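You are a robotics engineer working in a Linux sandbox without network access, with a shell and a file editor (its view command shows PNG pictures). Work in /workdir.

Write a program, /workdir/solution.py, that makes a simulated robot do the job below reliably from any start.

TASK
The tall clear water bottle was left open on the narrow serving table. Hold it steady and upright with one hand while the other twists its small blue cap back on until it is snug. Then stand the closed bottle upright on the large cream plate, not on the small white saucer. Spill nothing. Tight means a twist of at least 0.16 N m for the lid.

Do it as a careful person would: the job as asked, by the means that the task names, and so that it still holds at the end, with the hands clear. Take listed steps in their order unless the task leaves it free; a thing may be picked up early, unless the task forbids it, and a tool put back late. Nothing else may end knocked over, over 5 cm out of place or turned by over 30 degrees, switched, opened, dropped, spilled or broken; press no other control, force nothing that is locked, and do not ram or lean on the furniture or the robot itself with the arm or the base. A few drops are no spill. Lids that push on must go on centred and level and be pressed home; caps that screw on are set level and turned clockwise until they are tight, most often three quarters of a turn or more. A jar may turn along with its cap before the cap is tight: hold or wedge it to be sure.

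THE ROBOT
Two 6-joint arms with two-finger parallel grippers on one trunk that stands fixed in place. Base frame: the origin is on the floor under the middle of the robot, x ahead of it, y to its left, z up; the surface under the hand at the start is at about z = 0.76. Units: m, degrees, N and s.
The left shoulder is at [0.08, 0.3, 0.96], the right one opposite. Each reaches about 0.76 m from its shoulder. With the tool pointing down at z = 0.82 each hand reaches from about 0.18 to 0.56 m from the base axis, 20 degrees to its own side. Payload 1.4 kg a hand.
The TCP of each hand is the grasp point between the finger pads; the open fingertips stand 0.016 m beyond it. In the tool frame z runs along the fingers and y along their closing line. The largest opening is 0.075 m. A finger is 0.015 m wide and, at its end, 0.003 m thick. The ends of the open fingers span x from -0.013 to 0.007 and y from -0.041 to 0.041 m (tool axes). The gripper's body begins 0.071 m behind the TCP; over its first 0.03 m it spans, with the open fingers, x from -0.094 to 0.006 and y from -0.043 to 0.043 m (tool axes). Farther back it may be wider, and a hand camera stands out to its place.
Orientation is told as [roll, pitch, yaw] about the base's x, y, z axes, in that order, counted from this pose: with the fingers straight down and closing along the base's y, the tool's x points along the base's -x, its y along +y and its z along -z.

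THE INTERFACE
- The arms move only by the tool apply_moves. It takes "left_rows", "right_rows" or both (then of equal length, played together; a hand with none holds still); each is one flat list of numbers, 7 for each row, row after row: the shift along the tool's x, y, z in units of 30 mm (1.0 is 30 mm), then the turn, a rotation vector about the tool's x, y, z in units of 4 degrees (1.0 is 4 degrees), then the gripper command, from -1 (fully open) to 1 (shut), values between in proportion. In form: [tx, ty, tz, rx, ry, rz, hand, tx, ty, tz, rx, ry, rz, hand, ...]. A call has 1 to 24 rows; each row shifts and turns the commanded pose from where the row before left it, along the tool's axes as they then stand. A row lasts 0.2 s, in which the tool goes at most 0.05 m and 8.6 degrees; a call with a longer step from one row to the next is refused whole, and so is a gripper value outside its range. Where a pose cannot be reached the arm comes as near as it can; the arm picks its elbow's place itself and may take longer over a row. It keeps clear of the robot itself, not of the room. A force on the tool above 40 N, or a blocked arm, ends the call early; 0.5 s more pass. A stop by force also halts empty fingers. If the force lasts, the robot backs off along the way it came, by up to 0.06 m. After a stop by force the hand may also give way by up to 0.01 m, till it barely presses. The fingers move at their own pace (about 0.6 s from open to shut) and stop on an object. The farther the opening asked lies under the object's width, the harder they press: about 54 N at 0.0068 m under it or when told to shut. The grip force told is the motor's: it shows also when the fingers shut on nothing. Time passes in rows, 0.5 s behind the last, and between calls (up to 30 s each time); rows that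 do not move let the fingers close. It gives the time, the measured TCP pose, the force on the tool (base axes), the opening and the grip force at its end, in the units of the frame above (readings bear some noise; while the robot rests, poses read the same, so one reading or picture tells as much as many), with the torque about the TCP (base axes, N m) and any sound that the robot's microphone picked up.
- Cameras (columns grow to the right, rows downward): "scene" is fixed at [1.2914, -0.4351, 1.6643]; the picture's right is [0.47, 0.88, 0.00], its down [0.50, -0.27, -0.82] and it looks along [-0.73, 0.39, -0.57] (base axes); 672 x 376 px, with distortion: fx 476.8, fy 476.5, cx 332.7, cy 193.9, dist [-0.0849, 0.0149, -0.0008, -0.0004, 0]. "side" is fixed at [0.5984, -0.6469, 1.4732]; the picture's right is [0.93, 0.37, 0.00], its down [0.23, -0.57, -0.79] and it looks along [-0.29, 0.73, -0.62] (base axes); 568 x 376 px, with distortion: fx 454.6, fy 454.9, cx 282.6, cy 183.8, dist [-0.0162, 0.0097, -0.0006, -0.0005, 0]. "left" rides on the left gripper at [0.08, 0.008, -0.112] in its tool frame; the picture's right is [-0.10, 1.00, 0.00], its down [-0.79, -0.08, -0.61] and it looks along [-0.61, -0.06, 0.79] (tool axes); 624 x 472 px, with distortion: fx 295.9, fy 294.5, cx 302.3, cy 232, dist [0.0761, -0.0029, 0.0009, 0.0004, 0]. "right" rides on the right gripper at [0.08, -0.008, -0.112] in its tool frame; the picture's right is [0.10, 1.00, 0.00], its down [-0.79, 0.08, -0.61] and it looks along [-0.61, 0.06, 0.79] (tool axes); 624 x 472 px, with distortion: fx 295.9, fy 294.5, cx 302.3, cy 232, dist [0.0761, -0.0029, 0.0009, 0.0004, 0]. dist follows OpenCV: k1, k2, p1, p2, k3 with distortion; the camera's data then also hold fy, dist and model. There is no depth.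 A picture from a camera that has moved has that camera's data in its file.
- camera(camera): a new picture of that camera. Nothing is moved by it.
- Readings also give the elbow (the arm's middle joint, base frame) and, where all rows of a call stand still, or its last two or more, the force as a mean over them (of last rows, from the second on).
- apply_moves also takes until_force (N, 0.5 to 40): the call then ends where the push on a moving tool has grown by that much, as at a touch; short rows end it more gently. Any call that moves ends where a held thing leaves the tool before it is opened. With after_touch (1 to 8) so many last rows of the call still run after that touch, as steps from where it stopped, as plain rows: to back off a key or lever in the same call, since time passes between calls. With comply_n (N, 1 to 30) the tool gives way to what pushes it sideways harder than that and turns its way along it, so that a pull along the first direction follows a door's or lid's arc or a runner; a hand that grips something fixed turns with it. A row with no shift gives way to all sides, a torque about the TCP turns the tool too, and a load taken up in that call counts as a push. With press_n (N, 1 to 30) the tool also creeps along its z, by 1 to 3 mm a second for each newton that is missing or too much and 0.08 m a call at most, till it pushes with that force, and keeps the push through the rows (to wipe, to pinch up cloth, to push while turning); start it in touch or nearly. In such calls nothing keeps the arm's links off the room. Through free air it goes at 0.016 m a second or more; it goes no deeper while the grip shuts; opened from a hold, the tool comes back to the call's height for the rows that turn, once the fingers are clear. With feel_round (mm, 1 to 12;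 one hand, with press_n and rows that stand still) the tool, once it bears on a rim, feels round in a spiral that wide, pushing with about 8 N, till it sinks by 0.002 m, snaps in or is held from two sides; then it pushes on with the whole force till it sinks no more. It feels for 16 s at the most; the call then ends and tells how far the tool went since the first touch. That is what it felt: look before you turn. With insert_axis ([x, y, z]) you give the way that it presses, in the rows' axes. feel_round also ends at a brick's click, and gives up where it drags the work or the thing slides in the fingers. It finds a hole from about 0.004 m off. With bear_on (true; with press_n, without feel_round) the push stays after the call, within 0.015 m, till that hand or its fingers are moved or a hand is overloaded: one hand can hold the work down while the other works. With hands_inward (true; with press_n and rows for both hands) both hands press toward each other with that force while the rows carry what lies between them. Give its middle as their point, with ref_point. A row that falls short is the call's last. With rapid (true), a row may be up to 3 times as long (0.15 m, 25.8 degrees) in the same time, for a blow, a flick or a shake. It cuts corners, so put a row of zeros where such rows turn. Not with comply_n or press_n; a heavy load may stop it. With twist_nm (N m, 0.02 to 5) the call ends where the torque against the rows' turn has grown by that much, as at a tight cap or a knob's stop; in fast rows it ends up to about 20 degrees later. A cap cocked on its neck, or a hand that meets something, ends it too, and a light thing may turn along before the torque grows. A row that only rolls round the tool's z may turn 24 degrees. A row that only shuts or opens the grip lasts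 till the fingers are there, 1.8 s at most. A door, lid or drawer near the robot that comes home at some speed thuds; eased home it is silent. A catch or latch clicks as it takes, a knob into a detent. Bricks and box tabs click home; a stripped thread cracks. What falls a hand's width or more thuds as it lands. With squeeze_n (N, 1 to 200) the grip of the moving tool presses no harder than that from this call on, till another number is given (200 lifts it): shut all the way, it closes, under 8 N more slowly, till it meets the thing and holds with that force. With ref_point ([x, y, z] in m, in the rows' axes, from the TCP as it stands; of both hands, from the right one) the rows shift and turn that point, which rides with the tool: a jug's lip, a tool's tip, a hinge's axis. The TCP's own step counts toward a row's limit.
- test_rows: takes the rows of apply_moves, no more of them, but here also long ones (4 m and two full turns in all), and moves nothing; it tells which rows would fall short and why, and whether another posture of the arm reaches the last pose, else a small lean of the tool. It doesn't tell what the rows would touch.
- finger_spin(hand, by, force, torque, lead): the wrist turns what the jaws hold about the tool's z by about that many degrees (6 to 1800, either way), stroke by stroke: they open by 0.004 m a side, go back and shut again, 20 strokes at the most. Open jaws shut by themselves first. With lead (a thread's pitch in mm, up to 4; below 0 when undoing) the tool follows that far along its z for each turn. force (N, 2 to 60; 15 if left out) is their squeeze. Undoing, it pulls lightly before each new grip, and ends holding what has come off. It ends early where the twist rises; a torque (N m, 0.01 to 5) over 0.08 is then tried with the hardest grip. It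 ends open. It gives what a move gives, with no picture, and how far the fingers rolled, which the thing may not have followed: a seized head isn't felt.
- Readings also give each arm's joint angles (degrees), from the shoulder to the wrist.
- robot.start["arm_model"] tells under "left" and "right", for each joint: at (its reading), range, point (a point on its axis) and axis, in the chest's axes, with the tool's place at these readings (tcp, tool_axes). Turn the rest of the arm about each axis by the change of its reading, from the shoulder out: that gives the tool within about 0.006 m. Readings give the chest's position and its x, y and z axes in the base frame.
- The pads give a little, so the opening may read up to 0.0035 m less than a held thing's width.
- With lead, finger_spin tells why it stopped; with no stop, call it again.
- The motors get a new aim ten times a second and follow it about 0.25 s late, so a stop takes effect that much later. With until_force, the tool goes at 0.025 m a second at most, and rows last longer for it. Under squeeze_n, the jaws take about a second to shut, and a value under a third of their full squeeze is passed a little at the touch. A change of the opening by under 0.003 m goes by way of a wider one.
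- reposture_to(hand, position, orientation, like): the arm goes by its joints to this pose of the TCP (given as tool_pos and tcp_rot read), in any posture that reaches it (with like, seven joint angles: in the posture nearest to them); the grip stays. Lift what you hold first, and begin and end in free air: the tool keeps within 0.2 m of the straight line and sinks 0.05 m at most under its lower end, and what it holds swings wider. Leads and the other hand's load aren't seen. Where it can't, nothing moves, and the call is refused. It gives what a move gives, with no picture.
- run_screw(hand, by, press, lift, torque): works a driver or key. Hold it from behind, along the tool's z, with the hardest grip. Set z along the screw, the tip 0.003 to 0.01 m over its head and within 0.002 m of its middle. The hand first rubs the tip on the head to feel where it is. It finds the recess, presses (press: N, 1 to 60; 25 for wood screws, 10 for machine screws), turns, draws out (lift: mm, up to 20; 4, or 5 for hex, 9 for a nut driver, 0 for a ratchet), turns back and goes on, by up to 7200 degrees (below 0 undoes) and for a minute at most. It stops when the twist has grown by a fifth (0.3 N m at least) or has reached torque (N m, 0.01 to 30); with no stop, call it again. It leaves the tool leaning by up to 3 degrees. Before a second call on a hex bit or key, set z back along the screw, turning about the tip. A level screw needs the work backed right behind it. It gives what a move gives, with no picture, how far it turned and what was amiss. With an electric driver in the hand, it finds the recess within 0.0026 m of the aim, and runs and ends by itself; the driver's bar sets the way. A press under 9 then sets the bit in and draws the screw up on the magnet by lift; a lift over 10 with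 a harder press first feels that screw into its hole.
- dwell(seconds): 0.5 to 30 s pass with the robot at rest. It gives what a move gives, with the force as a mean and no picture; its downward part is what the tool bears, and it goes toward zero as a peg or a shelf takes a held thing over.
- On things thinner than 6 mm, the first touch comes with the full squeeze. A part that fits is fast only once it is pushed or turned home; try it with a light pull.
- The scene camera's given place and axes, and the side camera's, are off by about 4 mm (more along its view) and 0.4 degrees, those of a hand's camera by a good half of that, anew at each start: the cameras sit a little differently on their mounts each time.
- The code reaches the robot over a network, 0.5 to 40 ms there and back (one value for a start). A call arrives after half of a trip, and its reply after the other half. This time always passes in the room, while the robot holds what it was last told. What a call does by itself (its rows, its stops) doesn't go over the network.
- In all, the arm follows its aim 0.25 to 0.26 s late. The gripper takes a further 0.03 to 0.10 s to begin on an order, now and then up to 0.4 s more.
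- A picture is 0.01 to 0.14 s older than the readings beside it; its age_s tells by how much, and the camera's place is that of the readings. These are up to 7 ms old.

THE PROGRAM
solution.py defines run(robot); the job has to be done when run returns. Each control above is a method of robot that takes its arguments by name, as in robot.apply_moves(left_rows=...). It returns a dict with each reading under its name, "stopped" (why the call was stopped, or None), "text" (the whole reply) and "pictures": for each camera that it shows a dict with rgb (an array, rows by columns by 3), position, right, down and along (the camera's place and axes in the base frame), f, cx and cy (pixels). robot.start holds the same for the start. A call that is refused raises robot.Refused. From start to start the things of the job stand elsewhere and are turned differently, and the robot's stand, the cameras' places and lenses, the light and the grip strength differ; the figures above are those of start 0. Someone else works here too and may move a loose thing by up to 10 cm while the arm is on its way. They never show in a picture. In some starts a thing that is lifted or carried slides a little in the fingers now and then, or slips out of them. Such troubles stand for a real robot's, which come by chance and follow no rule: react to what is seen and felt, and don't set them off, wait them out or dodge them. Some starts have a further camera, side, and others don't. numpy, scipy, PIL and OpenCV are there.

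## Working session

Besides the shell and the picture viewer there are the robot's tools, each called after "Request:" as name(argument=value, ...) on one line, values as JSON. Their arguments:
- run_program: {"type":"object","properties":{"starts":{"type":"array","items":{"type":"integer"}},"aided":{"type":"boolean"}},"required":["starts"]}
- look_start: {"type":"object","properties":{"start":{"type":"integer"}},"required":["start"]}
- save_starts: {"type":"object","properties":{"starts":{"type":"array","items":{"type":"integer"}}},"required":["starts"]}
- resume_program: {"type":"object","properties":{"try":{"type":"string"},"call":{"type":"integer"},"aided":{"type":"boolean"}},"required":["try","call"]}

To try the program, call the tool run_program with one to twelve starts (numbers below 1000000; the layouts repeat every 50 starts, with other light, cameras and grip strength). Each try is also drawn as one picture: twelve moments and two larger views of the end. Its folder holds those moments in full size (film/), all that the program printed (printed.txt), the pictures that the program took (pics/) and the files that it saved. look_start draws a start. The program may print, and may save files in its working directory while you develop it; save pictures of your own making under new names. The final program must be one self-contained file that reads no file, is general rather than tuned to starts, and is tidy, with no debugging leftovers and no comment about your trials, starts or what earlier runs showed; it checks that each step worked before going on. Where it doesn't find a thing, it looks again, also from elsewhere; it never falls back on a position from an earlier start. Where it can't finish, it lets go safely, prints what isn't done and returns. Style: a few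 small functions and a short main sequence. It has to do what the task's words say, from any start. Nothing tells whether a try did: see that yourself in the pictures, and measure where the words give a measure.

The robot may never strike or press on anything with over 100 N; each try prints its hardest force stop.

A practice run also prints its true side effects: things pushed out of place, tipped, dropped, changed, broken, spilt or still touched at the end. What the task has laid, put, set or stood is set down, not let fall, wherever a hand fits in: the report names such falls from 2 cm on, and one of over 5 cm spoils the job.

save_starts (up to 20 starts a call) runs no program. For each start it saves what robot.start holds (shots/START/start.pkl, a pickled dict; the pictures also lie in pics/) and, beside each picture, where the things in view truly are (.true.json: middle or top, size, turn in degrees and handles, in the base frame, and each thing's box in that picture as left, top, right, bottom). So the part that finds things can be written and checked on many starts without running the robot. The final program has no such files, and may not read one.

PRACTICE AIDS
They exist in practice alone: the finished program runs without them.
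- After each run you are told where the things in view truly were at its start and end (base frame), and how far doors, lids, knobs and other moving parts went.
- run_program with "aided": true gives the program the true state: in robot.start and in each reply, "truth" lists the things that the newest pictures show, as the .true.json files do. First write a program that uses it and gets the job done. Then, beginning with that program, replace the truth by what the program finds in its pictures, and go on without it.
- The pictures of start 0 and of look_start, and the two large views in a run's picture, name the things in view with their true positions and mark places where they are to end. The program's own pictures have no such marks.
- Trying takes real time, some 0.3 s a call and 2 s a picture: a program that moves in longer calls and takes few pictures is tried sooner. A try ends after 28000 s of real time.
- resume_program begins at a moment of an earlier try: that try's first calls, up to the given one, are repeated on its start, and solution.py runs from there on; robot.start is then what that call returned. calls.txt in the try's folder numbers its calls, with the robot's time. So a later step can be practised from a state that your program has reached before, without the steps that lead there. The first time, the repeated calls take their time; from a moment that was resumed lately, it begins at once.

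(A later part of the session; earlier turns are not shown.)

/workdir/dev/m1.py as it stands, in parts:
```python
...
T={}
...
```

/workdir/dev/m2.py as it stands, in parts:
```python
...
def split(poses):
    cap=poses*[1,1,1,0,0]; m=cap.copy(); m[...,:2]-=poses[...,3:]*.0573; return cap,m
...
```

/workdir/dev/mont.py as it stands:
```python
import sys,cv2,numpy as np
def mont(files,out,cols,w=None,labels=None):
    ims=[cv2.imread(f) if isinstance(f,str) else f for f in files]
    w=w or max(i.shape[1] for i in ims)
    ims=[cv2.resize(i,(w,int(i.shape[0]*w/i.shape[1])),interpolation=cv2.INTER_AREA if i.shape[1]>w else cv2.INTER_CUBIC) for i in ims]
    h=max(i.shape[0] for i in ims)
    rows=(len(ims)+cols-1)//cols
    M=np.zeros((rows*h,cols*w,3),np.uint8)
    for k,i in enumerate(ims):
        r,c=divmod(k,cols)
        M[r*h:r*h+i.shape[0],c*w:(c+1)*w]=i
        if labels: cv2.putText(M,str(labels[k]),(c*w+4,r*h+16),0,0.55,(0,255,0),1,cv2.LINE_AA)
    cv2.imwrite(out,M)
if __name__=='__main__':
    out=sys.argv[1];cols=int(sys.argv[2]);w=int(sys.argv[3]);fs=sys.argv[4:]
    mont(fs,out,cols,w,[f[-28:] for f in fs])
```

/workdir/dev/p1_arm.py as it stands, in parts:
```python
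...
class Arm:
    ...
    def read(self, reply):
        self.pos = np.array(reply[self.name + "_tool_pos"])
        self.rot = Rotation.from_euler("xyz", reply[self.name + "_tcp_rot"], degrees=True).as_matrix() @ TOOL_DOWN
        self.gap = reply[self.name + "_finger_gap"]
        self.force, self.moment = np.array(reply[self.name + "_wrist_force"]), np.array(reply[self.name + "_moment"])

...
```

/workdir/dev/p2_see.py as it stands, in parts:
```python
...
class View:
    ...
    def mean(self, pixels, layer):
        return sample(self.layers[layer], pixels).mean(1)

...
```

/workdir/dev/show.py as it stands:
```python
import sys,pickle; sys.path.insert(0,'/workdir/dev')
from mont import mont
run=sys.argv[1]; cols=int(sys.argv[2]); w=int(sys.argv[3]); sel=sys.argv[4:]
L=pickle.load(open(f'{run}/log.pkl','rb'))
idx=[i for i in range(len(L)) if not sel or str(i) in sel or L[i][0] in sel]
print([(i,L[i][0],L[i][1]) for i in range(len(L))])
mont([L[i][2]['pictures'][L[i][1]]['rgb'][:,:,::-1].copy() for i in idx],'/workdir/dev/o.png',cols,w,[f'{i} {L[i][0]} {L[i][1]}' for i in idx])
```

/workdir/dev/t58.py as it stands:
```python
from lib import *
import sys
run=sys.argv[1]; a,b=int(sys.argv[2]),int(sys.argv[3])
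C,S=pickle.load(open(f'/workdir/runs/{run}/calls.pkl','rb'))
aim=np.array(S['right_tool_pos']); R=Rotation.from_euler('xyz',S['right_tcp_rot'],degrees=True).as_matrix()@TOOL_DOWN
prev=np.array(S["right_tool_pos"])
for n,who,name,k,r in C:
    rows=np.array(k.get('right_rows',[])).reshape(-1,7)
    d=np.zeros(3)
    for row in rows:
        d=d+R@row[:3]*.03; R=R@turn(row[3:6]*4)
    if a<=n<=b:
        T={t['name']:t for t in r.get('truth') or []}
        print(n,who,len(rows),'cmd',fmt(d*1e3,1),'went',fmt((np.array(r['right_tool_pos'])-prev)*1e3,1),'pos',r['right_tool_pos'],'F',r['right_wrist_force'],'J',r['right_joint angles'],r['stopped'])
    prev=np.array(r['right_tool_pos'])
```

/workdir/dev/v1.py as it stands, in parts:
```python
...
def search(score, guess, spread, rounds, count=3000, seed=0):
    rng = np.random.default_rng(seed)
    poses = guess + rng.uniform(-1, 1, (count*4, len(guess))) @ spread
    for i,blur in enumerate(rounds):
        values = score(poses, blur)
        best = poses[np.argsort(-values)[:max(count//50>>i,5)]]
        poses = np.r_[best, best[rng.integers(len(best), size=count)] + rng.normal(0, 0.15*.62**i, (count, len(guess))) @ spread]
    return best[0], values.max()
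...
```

View /workdir/runs/061_start463/film.png

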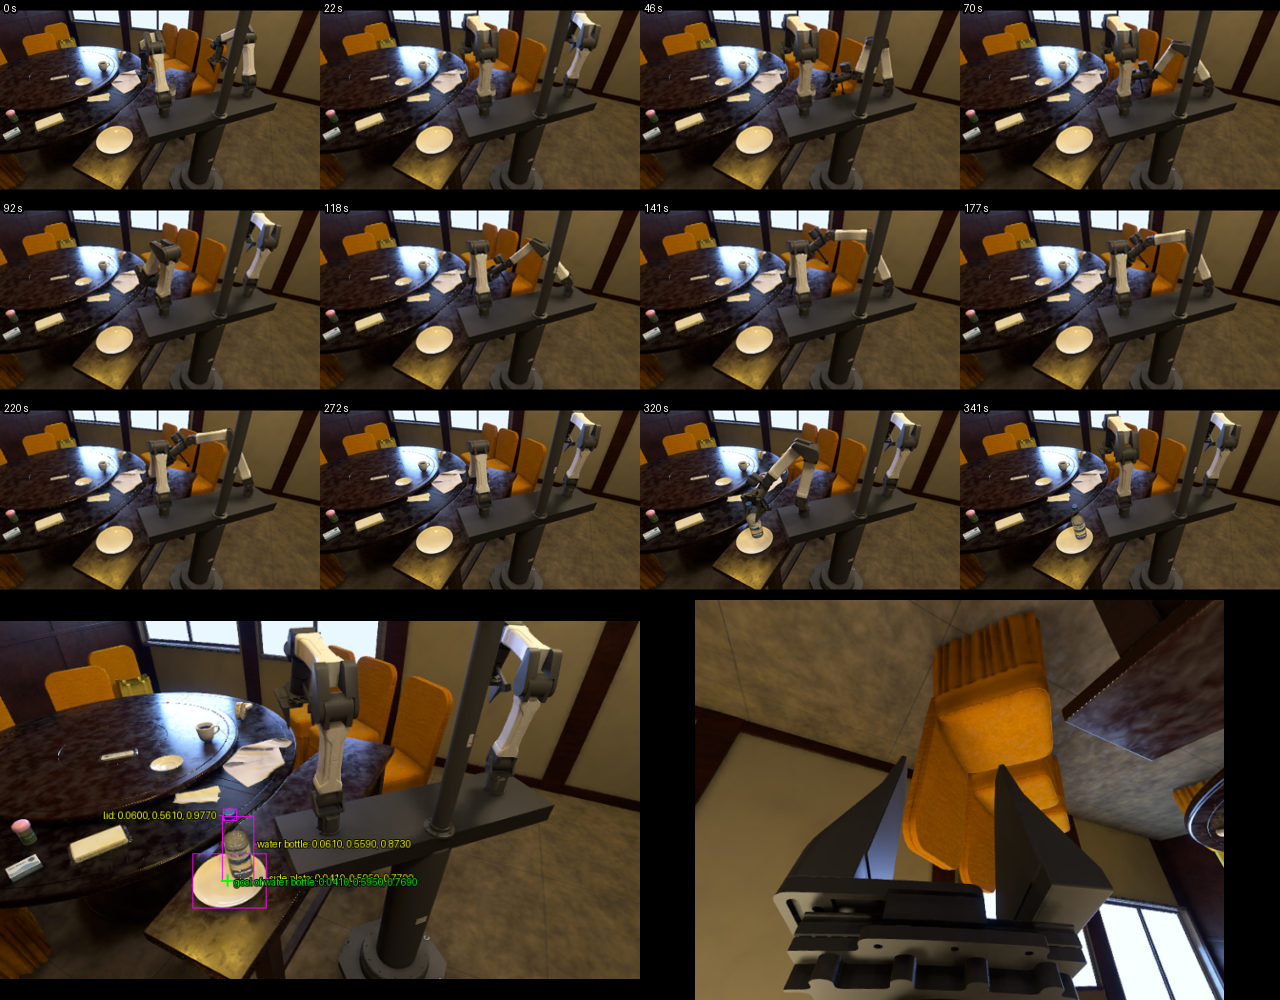

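```bash
cd /workdir/dev; timeout 100 python3 show.py ../runs/061_start1101 3 520 31 34 35 37 38 39
```

```text
[(0, 'survey', 'scene'), (1, 'survey', 'side'), (2, 'survey', 'right'), (3, 'survey', 'right'), (4, 'survey', 'right'), (5, 'survey', 'left'), (6, 'survey', 'left'), (7, 'take_bottle', 'left'), (8, 'take_bottle', 'scene'), (9, 'take_bottle', 'side'), (10, 'take_bottle', 'left'), (11, 'take_bottle', 'left'), (12, 'take_bottle', 'left'), (13, 'watch_grip', 'left'), (14, 'watch_grip', 'left'), (15, 'watch_grip', 'left'), (16, 'watch_grip', 'left'), (17, 'find_cap', 'right'), (18, 'find_cap', 'right'), (19, 'find_cap', 'right'), (20, 'find_cap', 'right'), (21, 'find_neck', 'right'), (22, 'hover', 'right'), (23, 'hover', 'right'), (24, 'hover', 'right'), (25, 'seat_cap', 'right'), (26, 'seat_cap', 'right'), (27, 'regrip', 'right'), (28, 'regrip', 'right'), (29, 'regrip', 'right'), (30, 'regrip', 'right'), (31, 'regrip', 'right'), (32, 'regrip', 'right'), (33, 'regrip', 'right'), (34, 'regrip', 'right'), (35, 'regrip', 'right'), (36, 'tighten_cap', 'right'), (37, 'regrip', 'right'), (38, 'regrip', 'right'), (39, 'regrip', 'right'), (40, 'tighten_cap', 'right'), (41, 'regrip', 'right'), (42, 'regrip', 'right'), (43, 'regrip', 'right'), (44, 'regrip', 'right'), (45, 'stand_on_plate', 'scene'), (46, 'stand_on_plate', 'side'), (47, 'watch_grip', 'left'), (48, 'watch_grip', 'left'), (49, 'watch_grip', 'left'), (50, 'watch_grip', 'left'), (51, 'watch_grip', 'left'), (52, 'watch_grip', 'left'), (53, 'watch_grip', 'left'), (54, 'watch_grip', 'left'), (55, 'watch_grip', 'left'), (56, 'watch_grip', 'left'), (57, 'stand_on_plate', 'scene'), (58, 'stand_on_plate', 'side'), (59, 'release', 'left'), (60, 'check_plate', 'scene'), (61, 'check_plate', 'side'), (62, 'run', 'scene'), (63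, 'run', 'side')]
```

View /workdir/dev/o.png

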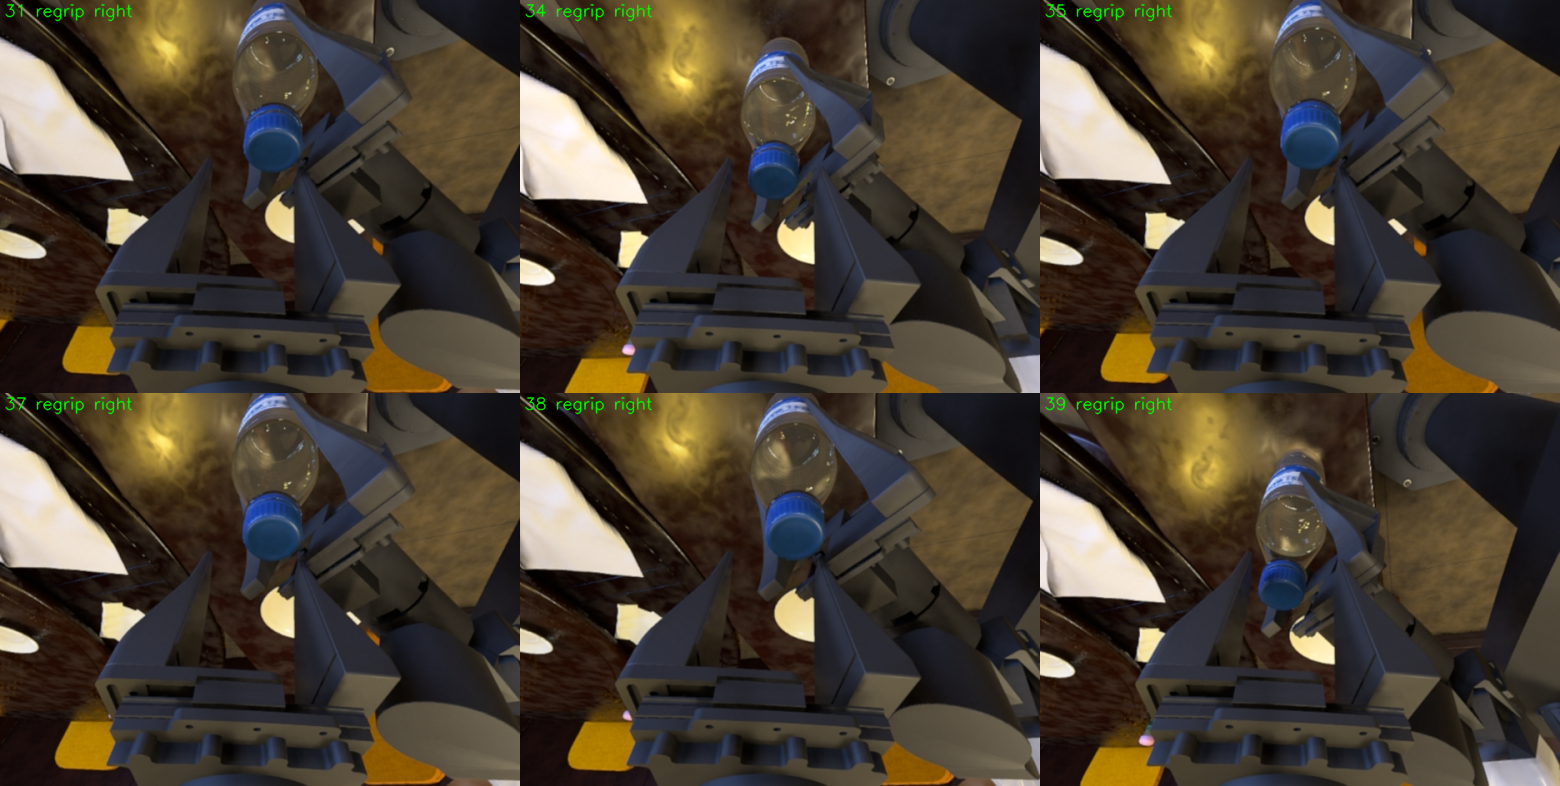

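View /workdir/runs/061_start1101/film.png

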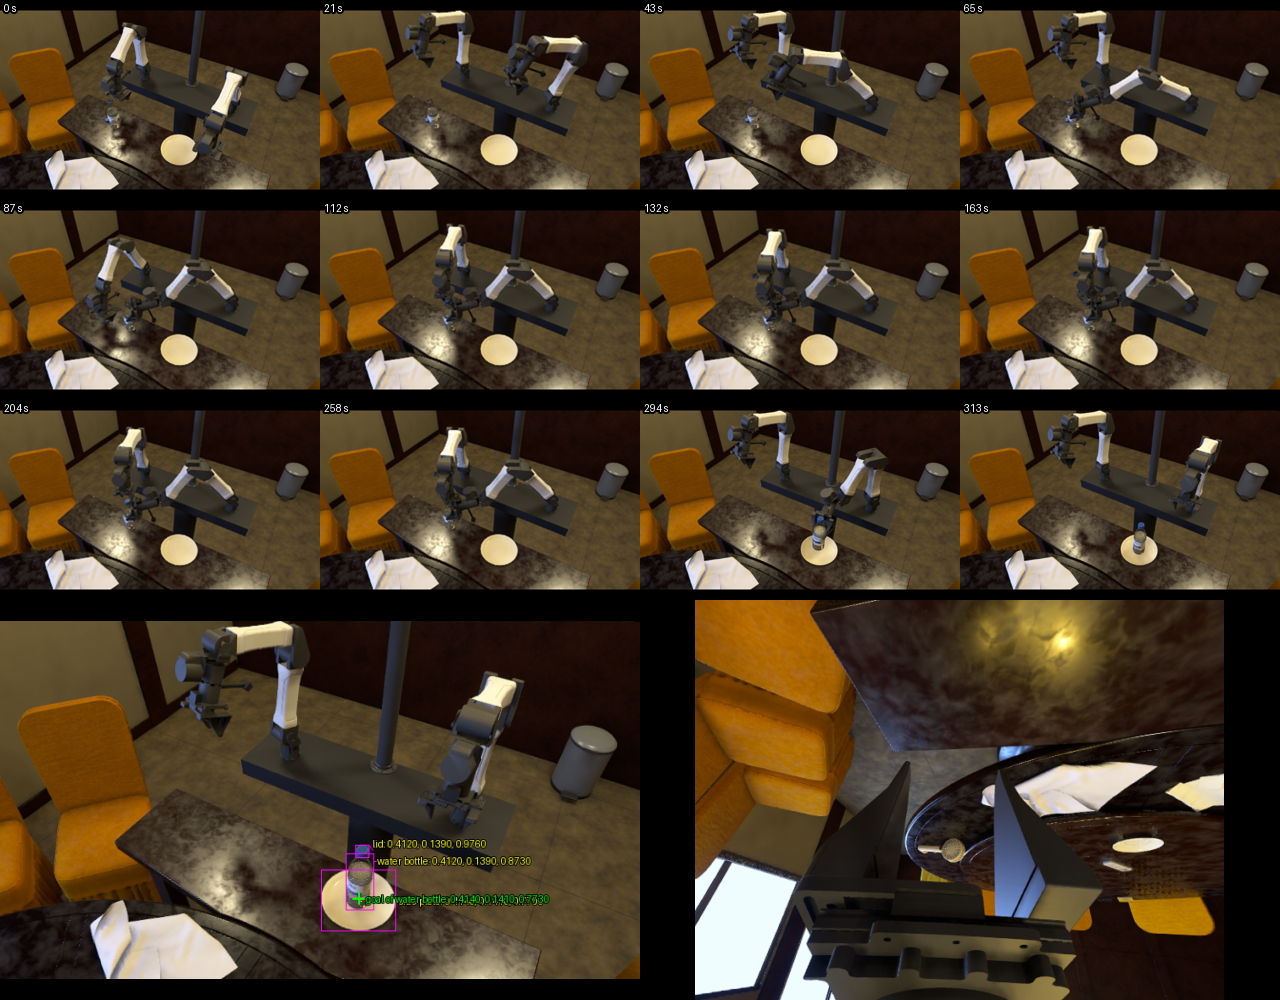

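```bash
cd /workdir; cat > dev/t62.py <<'EOF'
import re,glob,numpy as np
v=lambda s:np.array([float(x) for x in s.split(',')])
rows=[]
for d in sorted(glob.glob('runs/05[4-9]*_start*')+glob.glob('runs/06*_start*')):
    try: L=open(d+'/notes.txt').read().split('\n')
    except: continue
    R=[i for i,l in enumerate(L) if '] ranges' in l]
    if not R: continue
    m=re.search(r'ranges (\d+) \[(.*?)\] (\S+)',L[R[0]]);p=int(m.group(1));e=v(m.group(2));ly=float(m.group(3))
    offs=[v(re.search(r'neck_capped \S+ \[(.*?)\]',L[i+1]).group(1)) for i in range(R[0],len(L)-1) if '] stroke' in L[i] and 'neck_capped' in L[i+1]]
    n=sum('neck_capped' in l for l in L[R[0]:])/max(1,len(offs))
    t=[int(re.search(r'B\[.*?\]t(\d+)',l).group(1)) for l in L if '] stroke' in l and 'B[' in l and 'tNone' not in l]
    rows.append((e[0]-ly,d[5:],p,e,ly,max([np.linalg.norm(o[:2]) for o in offs],default=0),n,max(t,default=-1),len(R)))
for r in sorted(rows,key=lambda r:r[0]): print(f'{r[0]:.0f} {r[1]:14s} p{r[2]} {r[3]} {r[4]:.0f} off {r[5]:.1f} looks {r[6]:.1f} tilt {r[7]} tries {r[8]}')
EOF
timeout 100 python3 dev/t62.py
```

```text
94 061_start324   p42 [69. 34.] -25 off 3.2 looks 3.1 tilt 3 tries 1
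94 057_start324   p42 [69. 34.] -25 off 6.5 looks 3.0 tilt 1 tries 1
100 057_start46    p42 [99. 49.] -1 off 7.2 looks 3.2 tilt 1 tries 1
100 061_start46    p42 [99. 49.] -1 off 7.1 looks 2.8 tilt 1 tries 1
100 057_start274   p42 [75. 30.] -25 off 3.9 looks 3.5 tilt 1 tries 1
100 057_start424   p42 [75. 30.] -25 off 6.2 looks 3.0 tilt 2 tries 1
100 061_start424   p42 [75. 30.] -25 off 6.3 looks 3.8 tilt 1 tries 1
105 055_start46    p42 [104.  49.] -1 off 6.9 looks 2.4 tilt 1 tries 1
105 056_start46    p42 [104.  49.] -1 off 7.2 looks 2.8 tilt 1 tries 1
106 056_start24    p42 [79. 29.] -27 off 3.4 looks 2.3 tilt 4 tries 1
106 056_start96    p42 [105.  50.] -1 off 1.7 looks 3.8 tilt 1 tries 1
107 055_start24    p42 [80. 30.] -27 off 4.1 looks 3.2 tilt 3 tries 1
109 059_start434   p66 [67.  2.] -42 off 5.6 looks 3.0 tilt 1 tries 1
110 054_start265   p66 [67.  2.] -43 off 3.4 looks 2.5 tilt 1 tries 1
113 057_start446   p42 [98. 43.] -15 off 5.3 looks 2.8 tilt 1 tries 1
115 060_start448   p66 [69. -1.] -46 off 4.1 looks 2.5 tilt 1 tries 1
115 061_start449   p42 [76. 16.] -39 off 10.1 looks 4.0 tilt 2 tries 1
115 061_start99    p42 [75. 15.] -40 off 15.6 looks 3.4 tilt 3 tries 2
116 060_start206   p66 [71.  1.] -45 off 3.1 looks 3.0 tilt 1 tries 1
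116 061_start499   p48 [76. 16.] -40 off 6.6 looks 4.0 tilt 8 tries 1
117 060_start442   p84 [ 63. -42.] -54 off 7.2 looks 3.3 tilt 3 tries 1
117 061_start463   p42 [62. 17.] -55 off 2.6 looks 2.7 tilt 3 tries 1
117 060_start463   p42 [62. 12.] -55 off 3.3 looks 2.8 tilt 3 tries 1
117 060_start440   p90 [ 63. -37.] -54 off 3.3 looks 2.0 tilt 1 tries 1
118 061_start403   p84 [ 66. -34.] -52 off 4.2 looks 3.0 tilt 4 tries 1
118 060_start447   p78 [ 71. -24.] -47 off 4.9 looks 3.3 tilt 0 tries 1
118 057_start449   p42 [78. 18.] -40 off 6.0 looks 4.0 tilt 2 tries 1
118 060_start444   p84 [ 63. -37.] -55 off 5.9 looks 2.0 tilt 2 tries 1
118 061_start96    p42 [59.  4.] -59 off 2.1 looks 4.0 tilt 3 tries 1
118 061_start478   p84 [ 65. -45.] -53 off 3.1 looks 1.7 tilt 3 tries 1
119 054_start261   p72 [ 71. -14.] -48 off 5.9 looks 2.7 tilt 4 tries 1
119 060_start1101  p84 [ 64. -46.] -55 off 5.4 looks 4.0 tilt 0 tries 1
119 061_start1101  p84 [ 64. -46.] -55 off 9.0 looks 6.0 tilt 1 tries 3
119 061_start149   p42 [77. 17.] -42 off 22.4 looks 4.0 tilt 3 tries 1
119 060_start443   p78 [ 68. -27.] -51 off 3.7 looks 2.3 tilt 2 tries 1
119 060_start445   p84 [ 68. -42.] -51 off 3.5 looks 3.3 tilt 1 tries 1
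119 059_start436   p78 [ 70. -30.] -49 off 2.5 looks 2.0 tilt 0 tries 1
120 060_start478   p84 [ 68. -42.] -52 off 3.5 looks 2.0 tilt 4 tries 1
125 054_start260   p78 [ 77. -28.] -48 off 3.7 looks 2.7 tilt 1 tries 1
125 056_start7     p90 [ 67. -43.] -58 off 5.0 looks 2.0 tilt 3 tries 1
125 057_start63    p42 [71.  6.] -54 off 5.0 looks 3.2 tilt 2 tries 1
126 054_start266   p84 [ 71. -44.] -55 off 5.8 looks 2.3 tilt 1 tries 1
126 055_start13    p42 [71. 11.] -55 off 2.4 looks 2.2 tilt 1 tries 1
126 054_start255   p84 [ 72. -38.] -54 off 3.9 looks 2.0 tilt 1 tries 1
126 057_start413   p42 [71. 16.] -55 off 3.0 looks 3.2 tilt 2 tries 1
126 056_start13    p42 [71. 16.] -55 off 2.3 looks 2.6 tilt 2 tries 1
126 057_start13    p42 [71. 11.] -55 off 5.0 looks 3.6 tilt 1 tries 1
126 059_start438   p78 [ 76. -29.] -50 off 1.9 looks 2.0 tilt 1 tries 1
126 059_start435   p84 [ 75. -40.] -51 off 2.7 looks 3.7 tilt 1 tries 1
126 055_start7     p90 [ 68. -42.] -58 off 4.4 looks 3.0 tilt 4 tries 1
126 054_start275   p84 [ 78. -37.] -48 off 5.5 looks 3.5 tilt 2 tries 1
127 054_start273   p72 [ 85. -10.] -42 off 3.2 looks 2.7 tilt 1 tries 1
127 059_start431   p78 [ 77. -28.] -50 off 3.5 looks 3.0 tilt 3 tries 1
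127 054_start264   p84 [ 71. -49.] -56 off 6.3 looks 3.0 tilt 4 tries 1
127 059_start439   p66 [83.  3.] -44 off 4.9 looks 2.8 tilt 1 tries 1
127 059_start437   p84 [ 71. -49.] -56 off 6.2 looks 3.5 tilt 3 tries 1
128 057_start96    p42 [69.  4.] -59 off 3.4 looks 2.2 tilt 2 tries 1
128 057_start403   p84 [ 76. -44.] -52 off 4.8 looks 2.0 tilt 4 tries 1
128 059_start429   p84 [ 76. -44.] -52 off 4.1 looks 4.0 tilt 2 tries 1
128 059_start432   p84 [ 72. -48.] -56 off 6.1 looks 2.5 tilt 2 tries 1
129 059_start1101  p84 [ 74. -46.] -55 off 7.2 looks 5.0 tilt 1 tries 2
129 054_start270   p84 [ 78. -42.] -51 off 6.9 looks 3.0 tilt 1 tries 1
129 054_start269   p84 [ 73. -47.] -56 off 2.1 looks 3.0 tilt 1 tries 1
129 054_start276   p84 [ 72. -48.] -57 off 7.1 looks 3.0 tilt 3 tries 1
130 057_start417   p42 [92. 22.] -38 off 10.2 looks 3.7 tilt 3 tries 1
130 059_start430   p72 [ 82. -13.] -48 off 5.5 looks 4.0 tilt 2 tries 1
130 059_start428   p84 [ 78. -42.] -52 off 4.5 looks 4.0 tilt 6 tries 1
130 054_start262   p84 [ 79. -41.] -51 off 1.5 looks 3.0 tilt 1 tries 1
```

```bash
cd /workdir; cat > dev/t63.py <<'EOF'
import re,glob,numpy as np
v=lambda s:np.array([float(x) for x in s.split(',')])
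rows=[]
for d in sorted(glob.glob('runs/05[6-9]*_start*')+glob.glob('runs/06*_start*')):
    try: L=open(d+'/notes.txt').read().split('\n')
    except: continue
    R=[l for l in L if '] rest' in l and 'B[' in l]
    if not R: continue
    b=[]
    for l in R:
        m=re.search(r'off \[(.*?)\] true \[(.*?)\].*B\[(.*?)\].*C\[(.*?)\]',l)
        if v(m.group(4))[2]>=979 and np.linalg.norm(v(m.group(1)))<8: b.append(v(m.group(2))-v(m.group(1)))
    if not b: continue
    i=L.index(R[0])
    caps=[re.search(r'\] cap (\S+) \[(.*?)\] \[(.*?)\] (\d+).*C\[(.*?)\]',l) for l in L[:i]]
    caps=[c for c in caps if c][-4:]
    lean=np.mean([v(c.group(3)) for c in caps[1:]],0); z=sum(v(c.group(2))[2] for c in caps); pitch=int(caps[-1].group(4))
    C=v(caps[-1].group(5)); a=np.arctan2(C[1]+300,C[0]-80); ax=np.array([[np.cos(a),np.sin(a)],[-np.sin(a),np.cos(a)]])
    rows.append((d[5:],int(d.split('start')[1])%50,pitch,ax@lean,z,np.mean(b,0),len(R)))
for r in sorted(rows,key=lambda r:r[3][0]): print(f'{r[0]:14s} L{r[1]:2d} p{r[2]} lean {r[3].round(1)} z {r[4]:.0f} bias {r[5].round(1)} n {r[6]}')
A=np.array([[*r[3],r[4],1] for r in rows]);B=np.array([r[5] for r in rows])
for cols in ([3],[0,3],[1,3],[2,3],[0,1,2,3]):
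    x=np.linalg.lstsq(A[:,cols],B,rcond=None)[0];print(cols,x.T.round(3),(B-A[:,cols]@x).std(0).round(2))
EOF
timeout 100 python3 dev/t63.py
```

```text
057_start449   L49 p54 lean [-7.6  0.8] z 21 bias [2.8 0.1] n 9
061_start499   L49 p53 lean [-7.6 -0.3] z 17 bias [ 1.2 -0.6] n 5
061_start99    L49 p50 lean [-7.5  1.2] z 21 bias [3.4 0.9] n 35
061_start149   L49 p54 lean [-5.9  0.5] z 16 bias [3.4 0.8] n 10
059_start430   L30 p70 lean [-3.6  0.6] z 10 bias [0.6 0.8] n 1
057_start96    L46 p42 lean [-3.4  2. ] z 13 bias [1.5 0.2] n 8
061_start96    L46 p42 lean [-3.3  1.8] z 12 bias [ 1.6 -0.6] n 8
056_start96    L46 p42 lean [-3.3  2.2] z 15 bias [ 3.4 -0.3] n 15
057_start46    L46 p42 lean [-3.2  1.7] z 15 bias [-1.9  0.1] n 2
056_start46    L46 p42 lean [-3.1  2.2] z 15 bias [-1.8 -1. ] n 1
061_start46    L46 p42 lean [-2.8  2.1] z 16 bias [1.5 0.9] n 2
060_start442   L42 p78 lean [-2.3  0.1] z 5 bias [-1.  -1.2] n 2
059_start437   L37 p74 lean [-1.9  3.2] z 5 bias [ 0.4 -0.3] n 1
057_start417   L17 p54 lean [-0.9 -0.8] z 3 bias [1.  0.3] n 2
059_start439   L39 p62 lean [-0.8  0.5] z 0 bias [ 0.2 -0.1] n 1
059_start434   L34 p58 lean [-0.3  2.4] z 2 bias [ 1.2 -0.9] n 1
060_start445   L45 p74 lean [-0.3 -0.7] z -1 bias [ 1.1 -1. ] n 1
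061_start424   L24 p42 lean [ 0.1 -0.7] z -15 bias [1.3 0.9] n 1
057_start424   L24 p42 lean [ 0.1 -2.4] z -13 bias [0.6 0.3] n 1
059_start436   L36 p70 lean [0.4 0.1] z 0 bias [ 0.1 -0.6] n 6
060_start447   L47 p70 lean [0.5 2.2] z 2 bias [ 0.3 -0.3] n 4
060_start206   L 6 p62 lean [ 0.6 -0.5] z 2 bias [0.2 0.2] n 1
060_start443   L43 p70 lean [ 0.8 -0.1] z 3 bias [ 0.3 -0.2] n 1
060_start444   L44 p78 lean [0.9 1.8] z 7 bias [0.2 0.1] n 3
059_start435   L35 p74 lean [1.2 4.6] z 0 bias [ 0.8 -0.9] n 3
061_start324   L24 p42 lean [ 1.3 -2.4] z -15 bias [0.9 0. ] n 2
060_start1101  L 1 p78 lean [ 1.8 -2. ] z -1 bias [1. 0.] n 1
059_start438   L38 p74 lean [1.9 2.1] z 2 bias [0.1 0.1] n 6
056_start7     L 7 p78 lean [2.1 4.2] z 0 bias [-0.4 -0.3] n 1
060_start440   L40 p78 lean [2.3 0.1] z -4 bias [-0.5  0. ] n 1
060_start463   L13 p41 lean [2.4 2.4] z -6 bias [ 1.5 -0.4] n 3
056_start24    L24 p42 lean [ 2.5 -2.4] z -15 bias [ 2.4 -0.8] n 2
057_start324   L24 p42 lean [ 2.6 -2.7] z -16 bias [0.8 0. ] n 2
061_start463   L13 p42 lean [2.7 2.3] z -7 bias [ 0.5 -0.6] n 2
060_start448   L48 p62 lean [ 2.9 -3.2] z -3 bias [ 0.1 -0.5] n 1
061_start1101  L 1 p78 lean [ 3.1 -2.1] z 0 bias [0.8 0. ] n 1
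056_start63    L13 p42 lean [3.2 2.1] z -5 bias [ 2.1 -0.8] n 15
059_start431   L31 p74 lean [3.3 1.2] z -5 bias [-1.2 -0.4] n 4
056_start13    L13 p42 lean [3.5 2.3] z -6 bias [ 1.1 -0.2] n 6
059_start1101  L 1 p78 lean [ 3.5 -2. ] z -1 bias [ 1.5 -0.2] n 2
057_start13    L13 p42 lean [3.6 2.2] z -5 bias [ 2.4 -0.9] n 2
059_start429   L29 p74 lean [4.3 0.9] z -2 bias [-0.8 -0.1] n 1
059_start432   L32 p78 lean [ 4.9 -0.4] z 1 bias [-0.8  1.2] n 4
061_start403   L 3 p74 lean [ 6.5 -0.2] z -9 bias [-1.   0.8] n 2
057_start403   L 3 p74 lean [6.6 0.2] z -8 bias [-2.5  1.4] n 5
061_start478   L28 p74 lean [ 7.7 -1.6] z -11 bias [ 0.  -0.8] n 1
060_start478   L28 p74 lean [ 8.  -1.1] z -11 bias [0.3 0. ] n 1
059_start428   L28 p74 lean [ 8.7 -1.2] z -10 bias [-0.5 -1.3] n 3
[3] [[ 0.632]
 [-0.127]] [1.32 0.63]
[0, 3] [[-0.151  0.747]
 [-0.017 -0.113]] [1.18 0.63]
[1, 3] [[ 0.021  0.622]
 [-0.044 -0.105]] [1.31 0.63]
[2, 3] [[ 0.034  0.608]
 [ 0.008 -0.132]] [1.27 0.63]
[0, 1, 2, 3] [[-0.235 -0.02  -0.039  0.848]
 [ 0.006 -0.078  0.016 -0.105]] [1.15 0.61]
```

```bash
cd /workdir; sed -n '/SEATED/,/True/p' runs/061_start149/notes.txt | cut -c1-160 | head -40; cd dev;  timeout 100 python3 t58.py 061_start149 205 225 | cut -c1-220;  timeout 100 python3 t58.py 061_start99 370 380 | cut -c1-220; timeout 100 python3 show.py ../runs/061_start149 3 520 52 53 54 55 56 57 >/dev/null
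```

```text
[205 p52] SEATED after 10 want [0.5,-0.8] B[542,-114,867]t1 C[543,-113,973]t1y-76
[206 p53] neck_capped 0.9 [-0.4,-0.1,2.1]
[206 p53] ranges 42 [77.000,17.000] -41.74
[207 p53] stroke False 4.16 [0.06] 30.4 B[542,-114,867]t1 C[543,-113,973]t0y-80
[212 p54] neck_capped 0.7 [10.2,7.3,9.1]
[217 p55] neck_capped 0.81 [-3.3,1.3,-13.4]
[222 p56] neck_capped 0.8 [-3.2,1.6,-2.0]
[226 p57] neck_capped 0.8 [-2.3,-4.7,1.1]
[232 p57] stroke False 60.18 [0.12] 31.0 B[544,-112,867]t2 C[545,-108,973]t2y-141
[237 p58] neck_capped 0.74 [6.6,2.1,5.6]
[242 p59] neck_capped 0.78 [-0.3,1.5,-5.5]
[247 p60] neck_capped 0.78 [-1.7,1.1,0.1]
[251 p61] neck_capped 0.79 [-0.7,-0.8,0.3]
[253 p61] stroke False 60.32 [0.21] 30.6 B[546,-109,867]t3 C[547,-104,972]t3y157
[258 p62] neck_capped 0.67 [11.0,11.0,11.4]
[263 p63] neck_capped 0.79 [-3.6,-8.1,-8.7]
[268 p64] neck_capped 0.78 [-1.4,-2.6,-1.8]
[273 p65] neck_capped 0.76 [-0.8,-1.6,-0.6]
[279 p65] stroke False 59.69 [0.12] 30.3 B[548,-108,868]t3 C[549,-102,972]t3y96
[284 p66] neck_capped 0.69 [13.9,17.6,10.9]
[289 p67] neck_capped 0.82 [-8.6,-13.6,-13.1]
[294 p68] neck_capped 0.79 [0.0,-2.5,-1.7]
[299 p69] neck_capped 0.79 [-0.5,-0.8,-0.3]
[305 p69] stroke False 59.45 [0.30] 31.0 B[548,-107,867]t3 C[550,-103,971]t3y34
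[310 p70] neck_capped 0.76 [7.6,2.2,12.5]
[315 p71] neck_capped 0.84 [-0.5,-2.0,-9.2]
[320 p72] neck_capped 0.81 [-0.4,0.8,-1.2]
[325 p73] neck_capped 0.82 [-2.2,0.6,3.1]
[333 p73] stroke True 20.58 [-0.06,0.38,0.66] 30.6 B[545,-110,867]t2 C[547,-107,971]t2y13
205 land 2 cmd [1.3,0.3,-3.8] went [-0.2,0.0,-0.3] pos [0.5437, -0.1004, 1.0058] F [5.9, 2.6, 3.5] J [22.5, 34.8, 0.0, 57.6, 51.6, 90.3, 0.7] None
207 swing 1 cmd [0.7,0.5,-1.8] went [-0.3,0.2,-0.1] pos [0.5434, -0.1002, 1.0057] F [8.0, 3.2, 5.8] J [23.0, 34.6, 0.0, 58.1, 51.3, 92.8, 4.6] None
208 stroke 1 cmd [-1.8,-0.5,0.6] went [-0.3,0.1,-0.8] pos [0.5431, -0.1001, 1.0049] F [-7.8, -2.8, -5.7] J [22.9, 34.8, 0.0, 57.7, 51.8, 92.7, 4.7] None
209 stroke 1 cmd [-0.0,-0.0,-0.0] went [0.5,-0.2,0.5] pos [0.5436, -0.1003, 1.0054] F [2.5, 2.5, 1.1] J [22.8, 34.9, 0.0, 57.5, 51.8, 92.6, 4.8] None
210 regrip 3 cmd [-2.6,-3.3,-1.1] went [-2.1,-2.6,-2.4] pos [0.5415, -0.1029, 1.003] F [9.9, 4.2, 3.0] J [23.2, 23.0, 0.0, 81.6, 28.6, 94.0, 4.7] None
211 swing 10 cmd [6.2,-6.0,1.6] went [6.4,-6.9,9.8] pos [0.5479, -0.1098, 1.0128] F [-12.1, 0.0, -5.9] J [11.9, 42.1, 0.0, 46.4, 65.0, 47.5, -54.9] None
213 regrip 3 cmd [5.4,6.6,8.4] went [7.5,4.7,0.5] pos [0.5554, -0.1051, 1.0133] F [-11.6, -1.8, -5.2] J [12.2, 47.0, 0.0, 37.6, 69.3, 47.5, -54.3] None
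214 regrip 1 cmd [0.4,2.4,-1.1] went [0.7,1.8,4.0] pos [0.5561, -0.1033, 1.0173] F [-1.2, -0.7, -0.1] J [12.4, 47.1, 0.0, 36.6, 69.5, 47.5, -54.0] None
215 regrip 1 cmd [1.1,1.2,-4.1] went [-1.2,1.4,-13.3] pos [0.5549, -0.1019, 1.004] F [7.0, 1.5, 3.0] J [12.6, 47.8, 0.0, 38.0, 69.0, 47.8, -53.9] None
216 regrip 1 cmd [-1.9,-0.7,5.5] went [-1.0,0.3,3.0] pos [0.5539, -0.1016, 1.007] F [8.1, 0.8, 1.7] J [12.6, 47.4, 0.0, 38.1, 69.0, 47.8, -53.9] None
218 regrip 3 cmd [3.5,-0.4,-11.7] went [0.3,-1.5,-11.0] pos [0.5542, -0.1031, 0.996] F [2.3, 0.3, 0.3] J [12.5, 46.4, 0.0, 42.4, 66.1, 47.7, -53.9] None
219 regrip 1 cmd [-1.1,1.7,2.6] went [0.7,1.1,4.1] pos [0.5549, -0.102, 1.0001] F [12.5, 1.4, 4.2] J [12.6, 46.2, 0.0, 42.0, 66.1, 47.7, -54.1] None
220 regrip 1 cmd [-0.6,1.1,-0.7] went [-1.1,0.3,-3.0] pos [0.5538, -0.1017, 0.9971] F [8.7, 0.5, 3.4] J [12.7, 46.2, 0.0, 42.5, 66.0, 47.7, -54.4] None
221 regrip 1 cmd [-0.5,0.6,1.8] went [-0.4,0.5,2.4] pos [0.5534, -0.1012, 0.9995] F [2.5, 0.0, -0.4] J [12.7, 46.0, 0.0, 42.5, 66.0, 47.7, -54.4] None
223 regrip 2 cmd [-0.2,-1.6,-6.6] went [-2.4,-0.5,-8.7] pos [0.551, -0.1017, 0.9908] F [9.6, 1.8, 3.7] J [12.7, 45.6, 0.0, 45.0, 64.8, 47.7, -53.7] None
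224 regrip 1 cmd [-1.9,1.7,5.1] went [-0.7,1.2,5.2] pos [0.5503, -0.1005, 0.996] F [0.8, -0.3, -1.0] J [12.8, 44.7, 0.0, 45.6, 64.3, 47.7, -53.8] None
225 regrip 1 cmd [-0.0,1.0,1.3] went [0.4,1.5,2.2] pos [0.5507, -0.099, 0.9982] F [-2.2, -0.2, -3.2] J [13.0, 44.4, 0.0, 45.7, 63.9, 47.8, -54.0] None
370 land 2 cmd [0.9,0.2,-3.9] went [-0.2,0.0,-0.2] pos [0.5401, -0.0751, 1.0183] F [4.5, 2.2, 4.2] J [25.2, 31.5, 0.0, 62.3, 45.4, 90.5, 0.5] None
372 swing 2 cmd [0.8,3.2,-1.7] went [-1.5,2.4,-0.6] pos [0.5386, -0.0727, 1.0177] F [-10.9, -6.9, -4.9] J [27.1, 32.0, 0.0, 61.5, 46.3, 97.8, 9.8] None
373 stroke 1 cmd [7.5,-1.4,8.6] went [3.1,-1.9,-0.5] pos [0.5417, -0.0746, 1.0172] F [-11.8, -5.5, -5.9] J [26.5, 35.0, 0.0, 55.9, 50.9, 97.2, 9.9] None
374 stroke 1 cmd [-0.0,-0.0,-0.0] went [3.5,1.8,3.1] pos [0.5452, -0.0728, 1.0203] F [-4.9, -1.2, -2.4] J [26.5, 34.9, 0.0, 55.7, 50.0, 97.2, 9.9] None
375 regrip 2 cmd [0.3,-4.3,-5.8] went [5.7,-3.6,-5.8] pos [0.5509, -0.0764, 1.0145] F [7.8, 4.0, 4.0] J [26.6, 27.6, 0.0, 72.6, 32.8, 99.3, 9.0] None
376 swing 10 cmd [6.0,-6.4,1.0] went [7.1,-7.9,10.2] pos [0.558, -0.0843, 1.0247] F [-12.0, -1.3, -5.2] J [14.8, 45.2, 0.0, 39.0, 64.3, 50.3, -47.9] None
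378 regrip 5 cmd [6.7,3.7,14.2] went [20.9,17.8,-0.1] pos [0.5789, -0.0665, 1.0246] F [-7.0, -1.8, -3.5] J [15.0, 52.2, 0.0, 28.9, 63.7, 46.5, -46.7] stopped in row 5 (right hand): the force on the tool passed its limit 
379 back_off 1 cmd [-4.6,-0.6,-4.0] went [-15.8,-4.9,-26.2] pos [0.5631, -0.0714, 0.9984] F [12.2, 3.9, 1.8] J [15.1, 47.9, 0.0, 41.2, 60.1, 47.4, -46.0] None
380 park 22 cmd [-294.8,-308.9,11.2] went [-267.3,-313.9,86.7] pos [0.2958, -0.3853, 1.0851] F [0.1, 0.3, -1.6] J [-19.1, -8.3, 0.0, 87.5, 81.1, 91.3, 0.4] None
```

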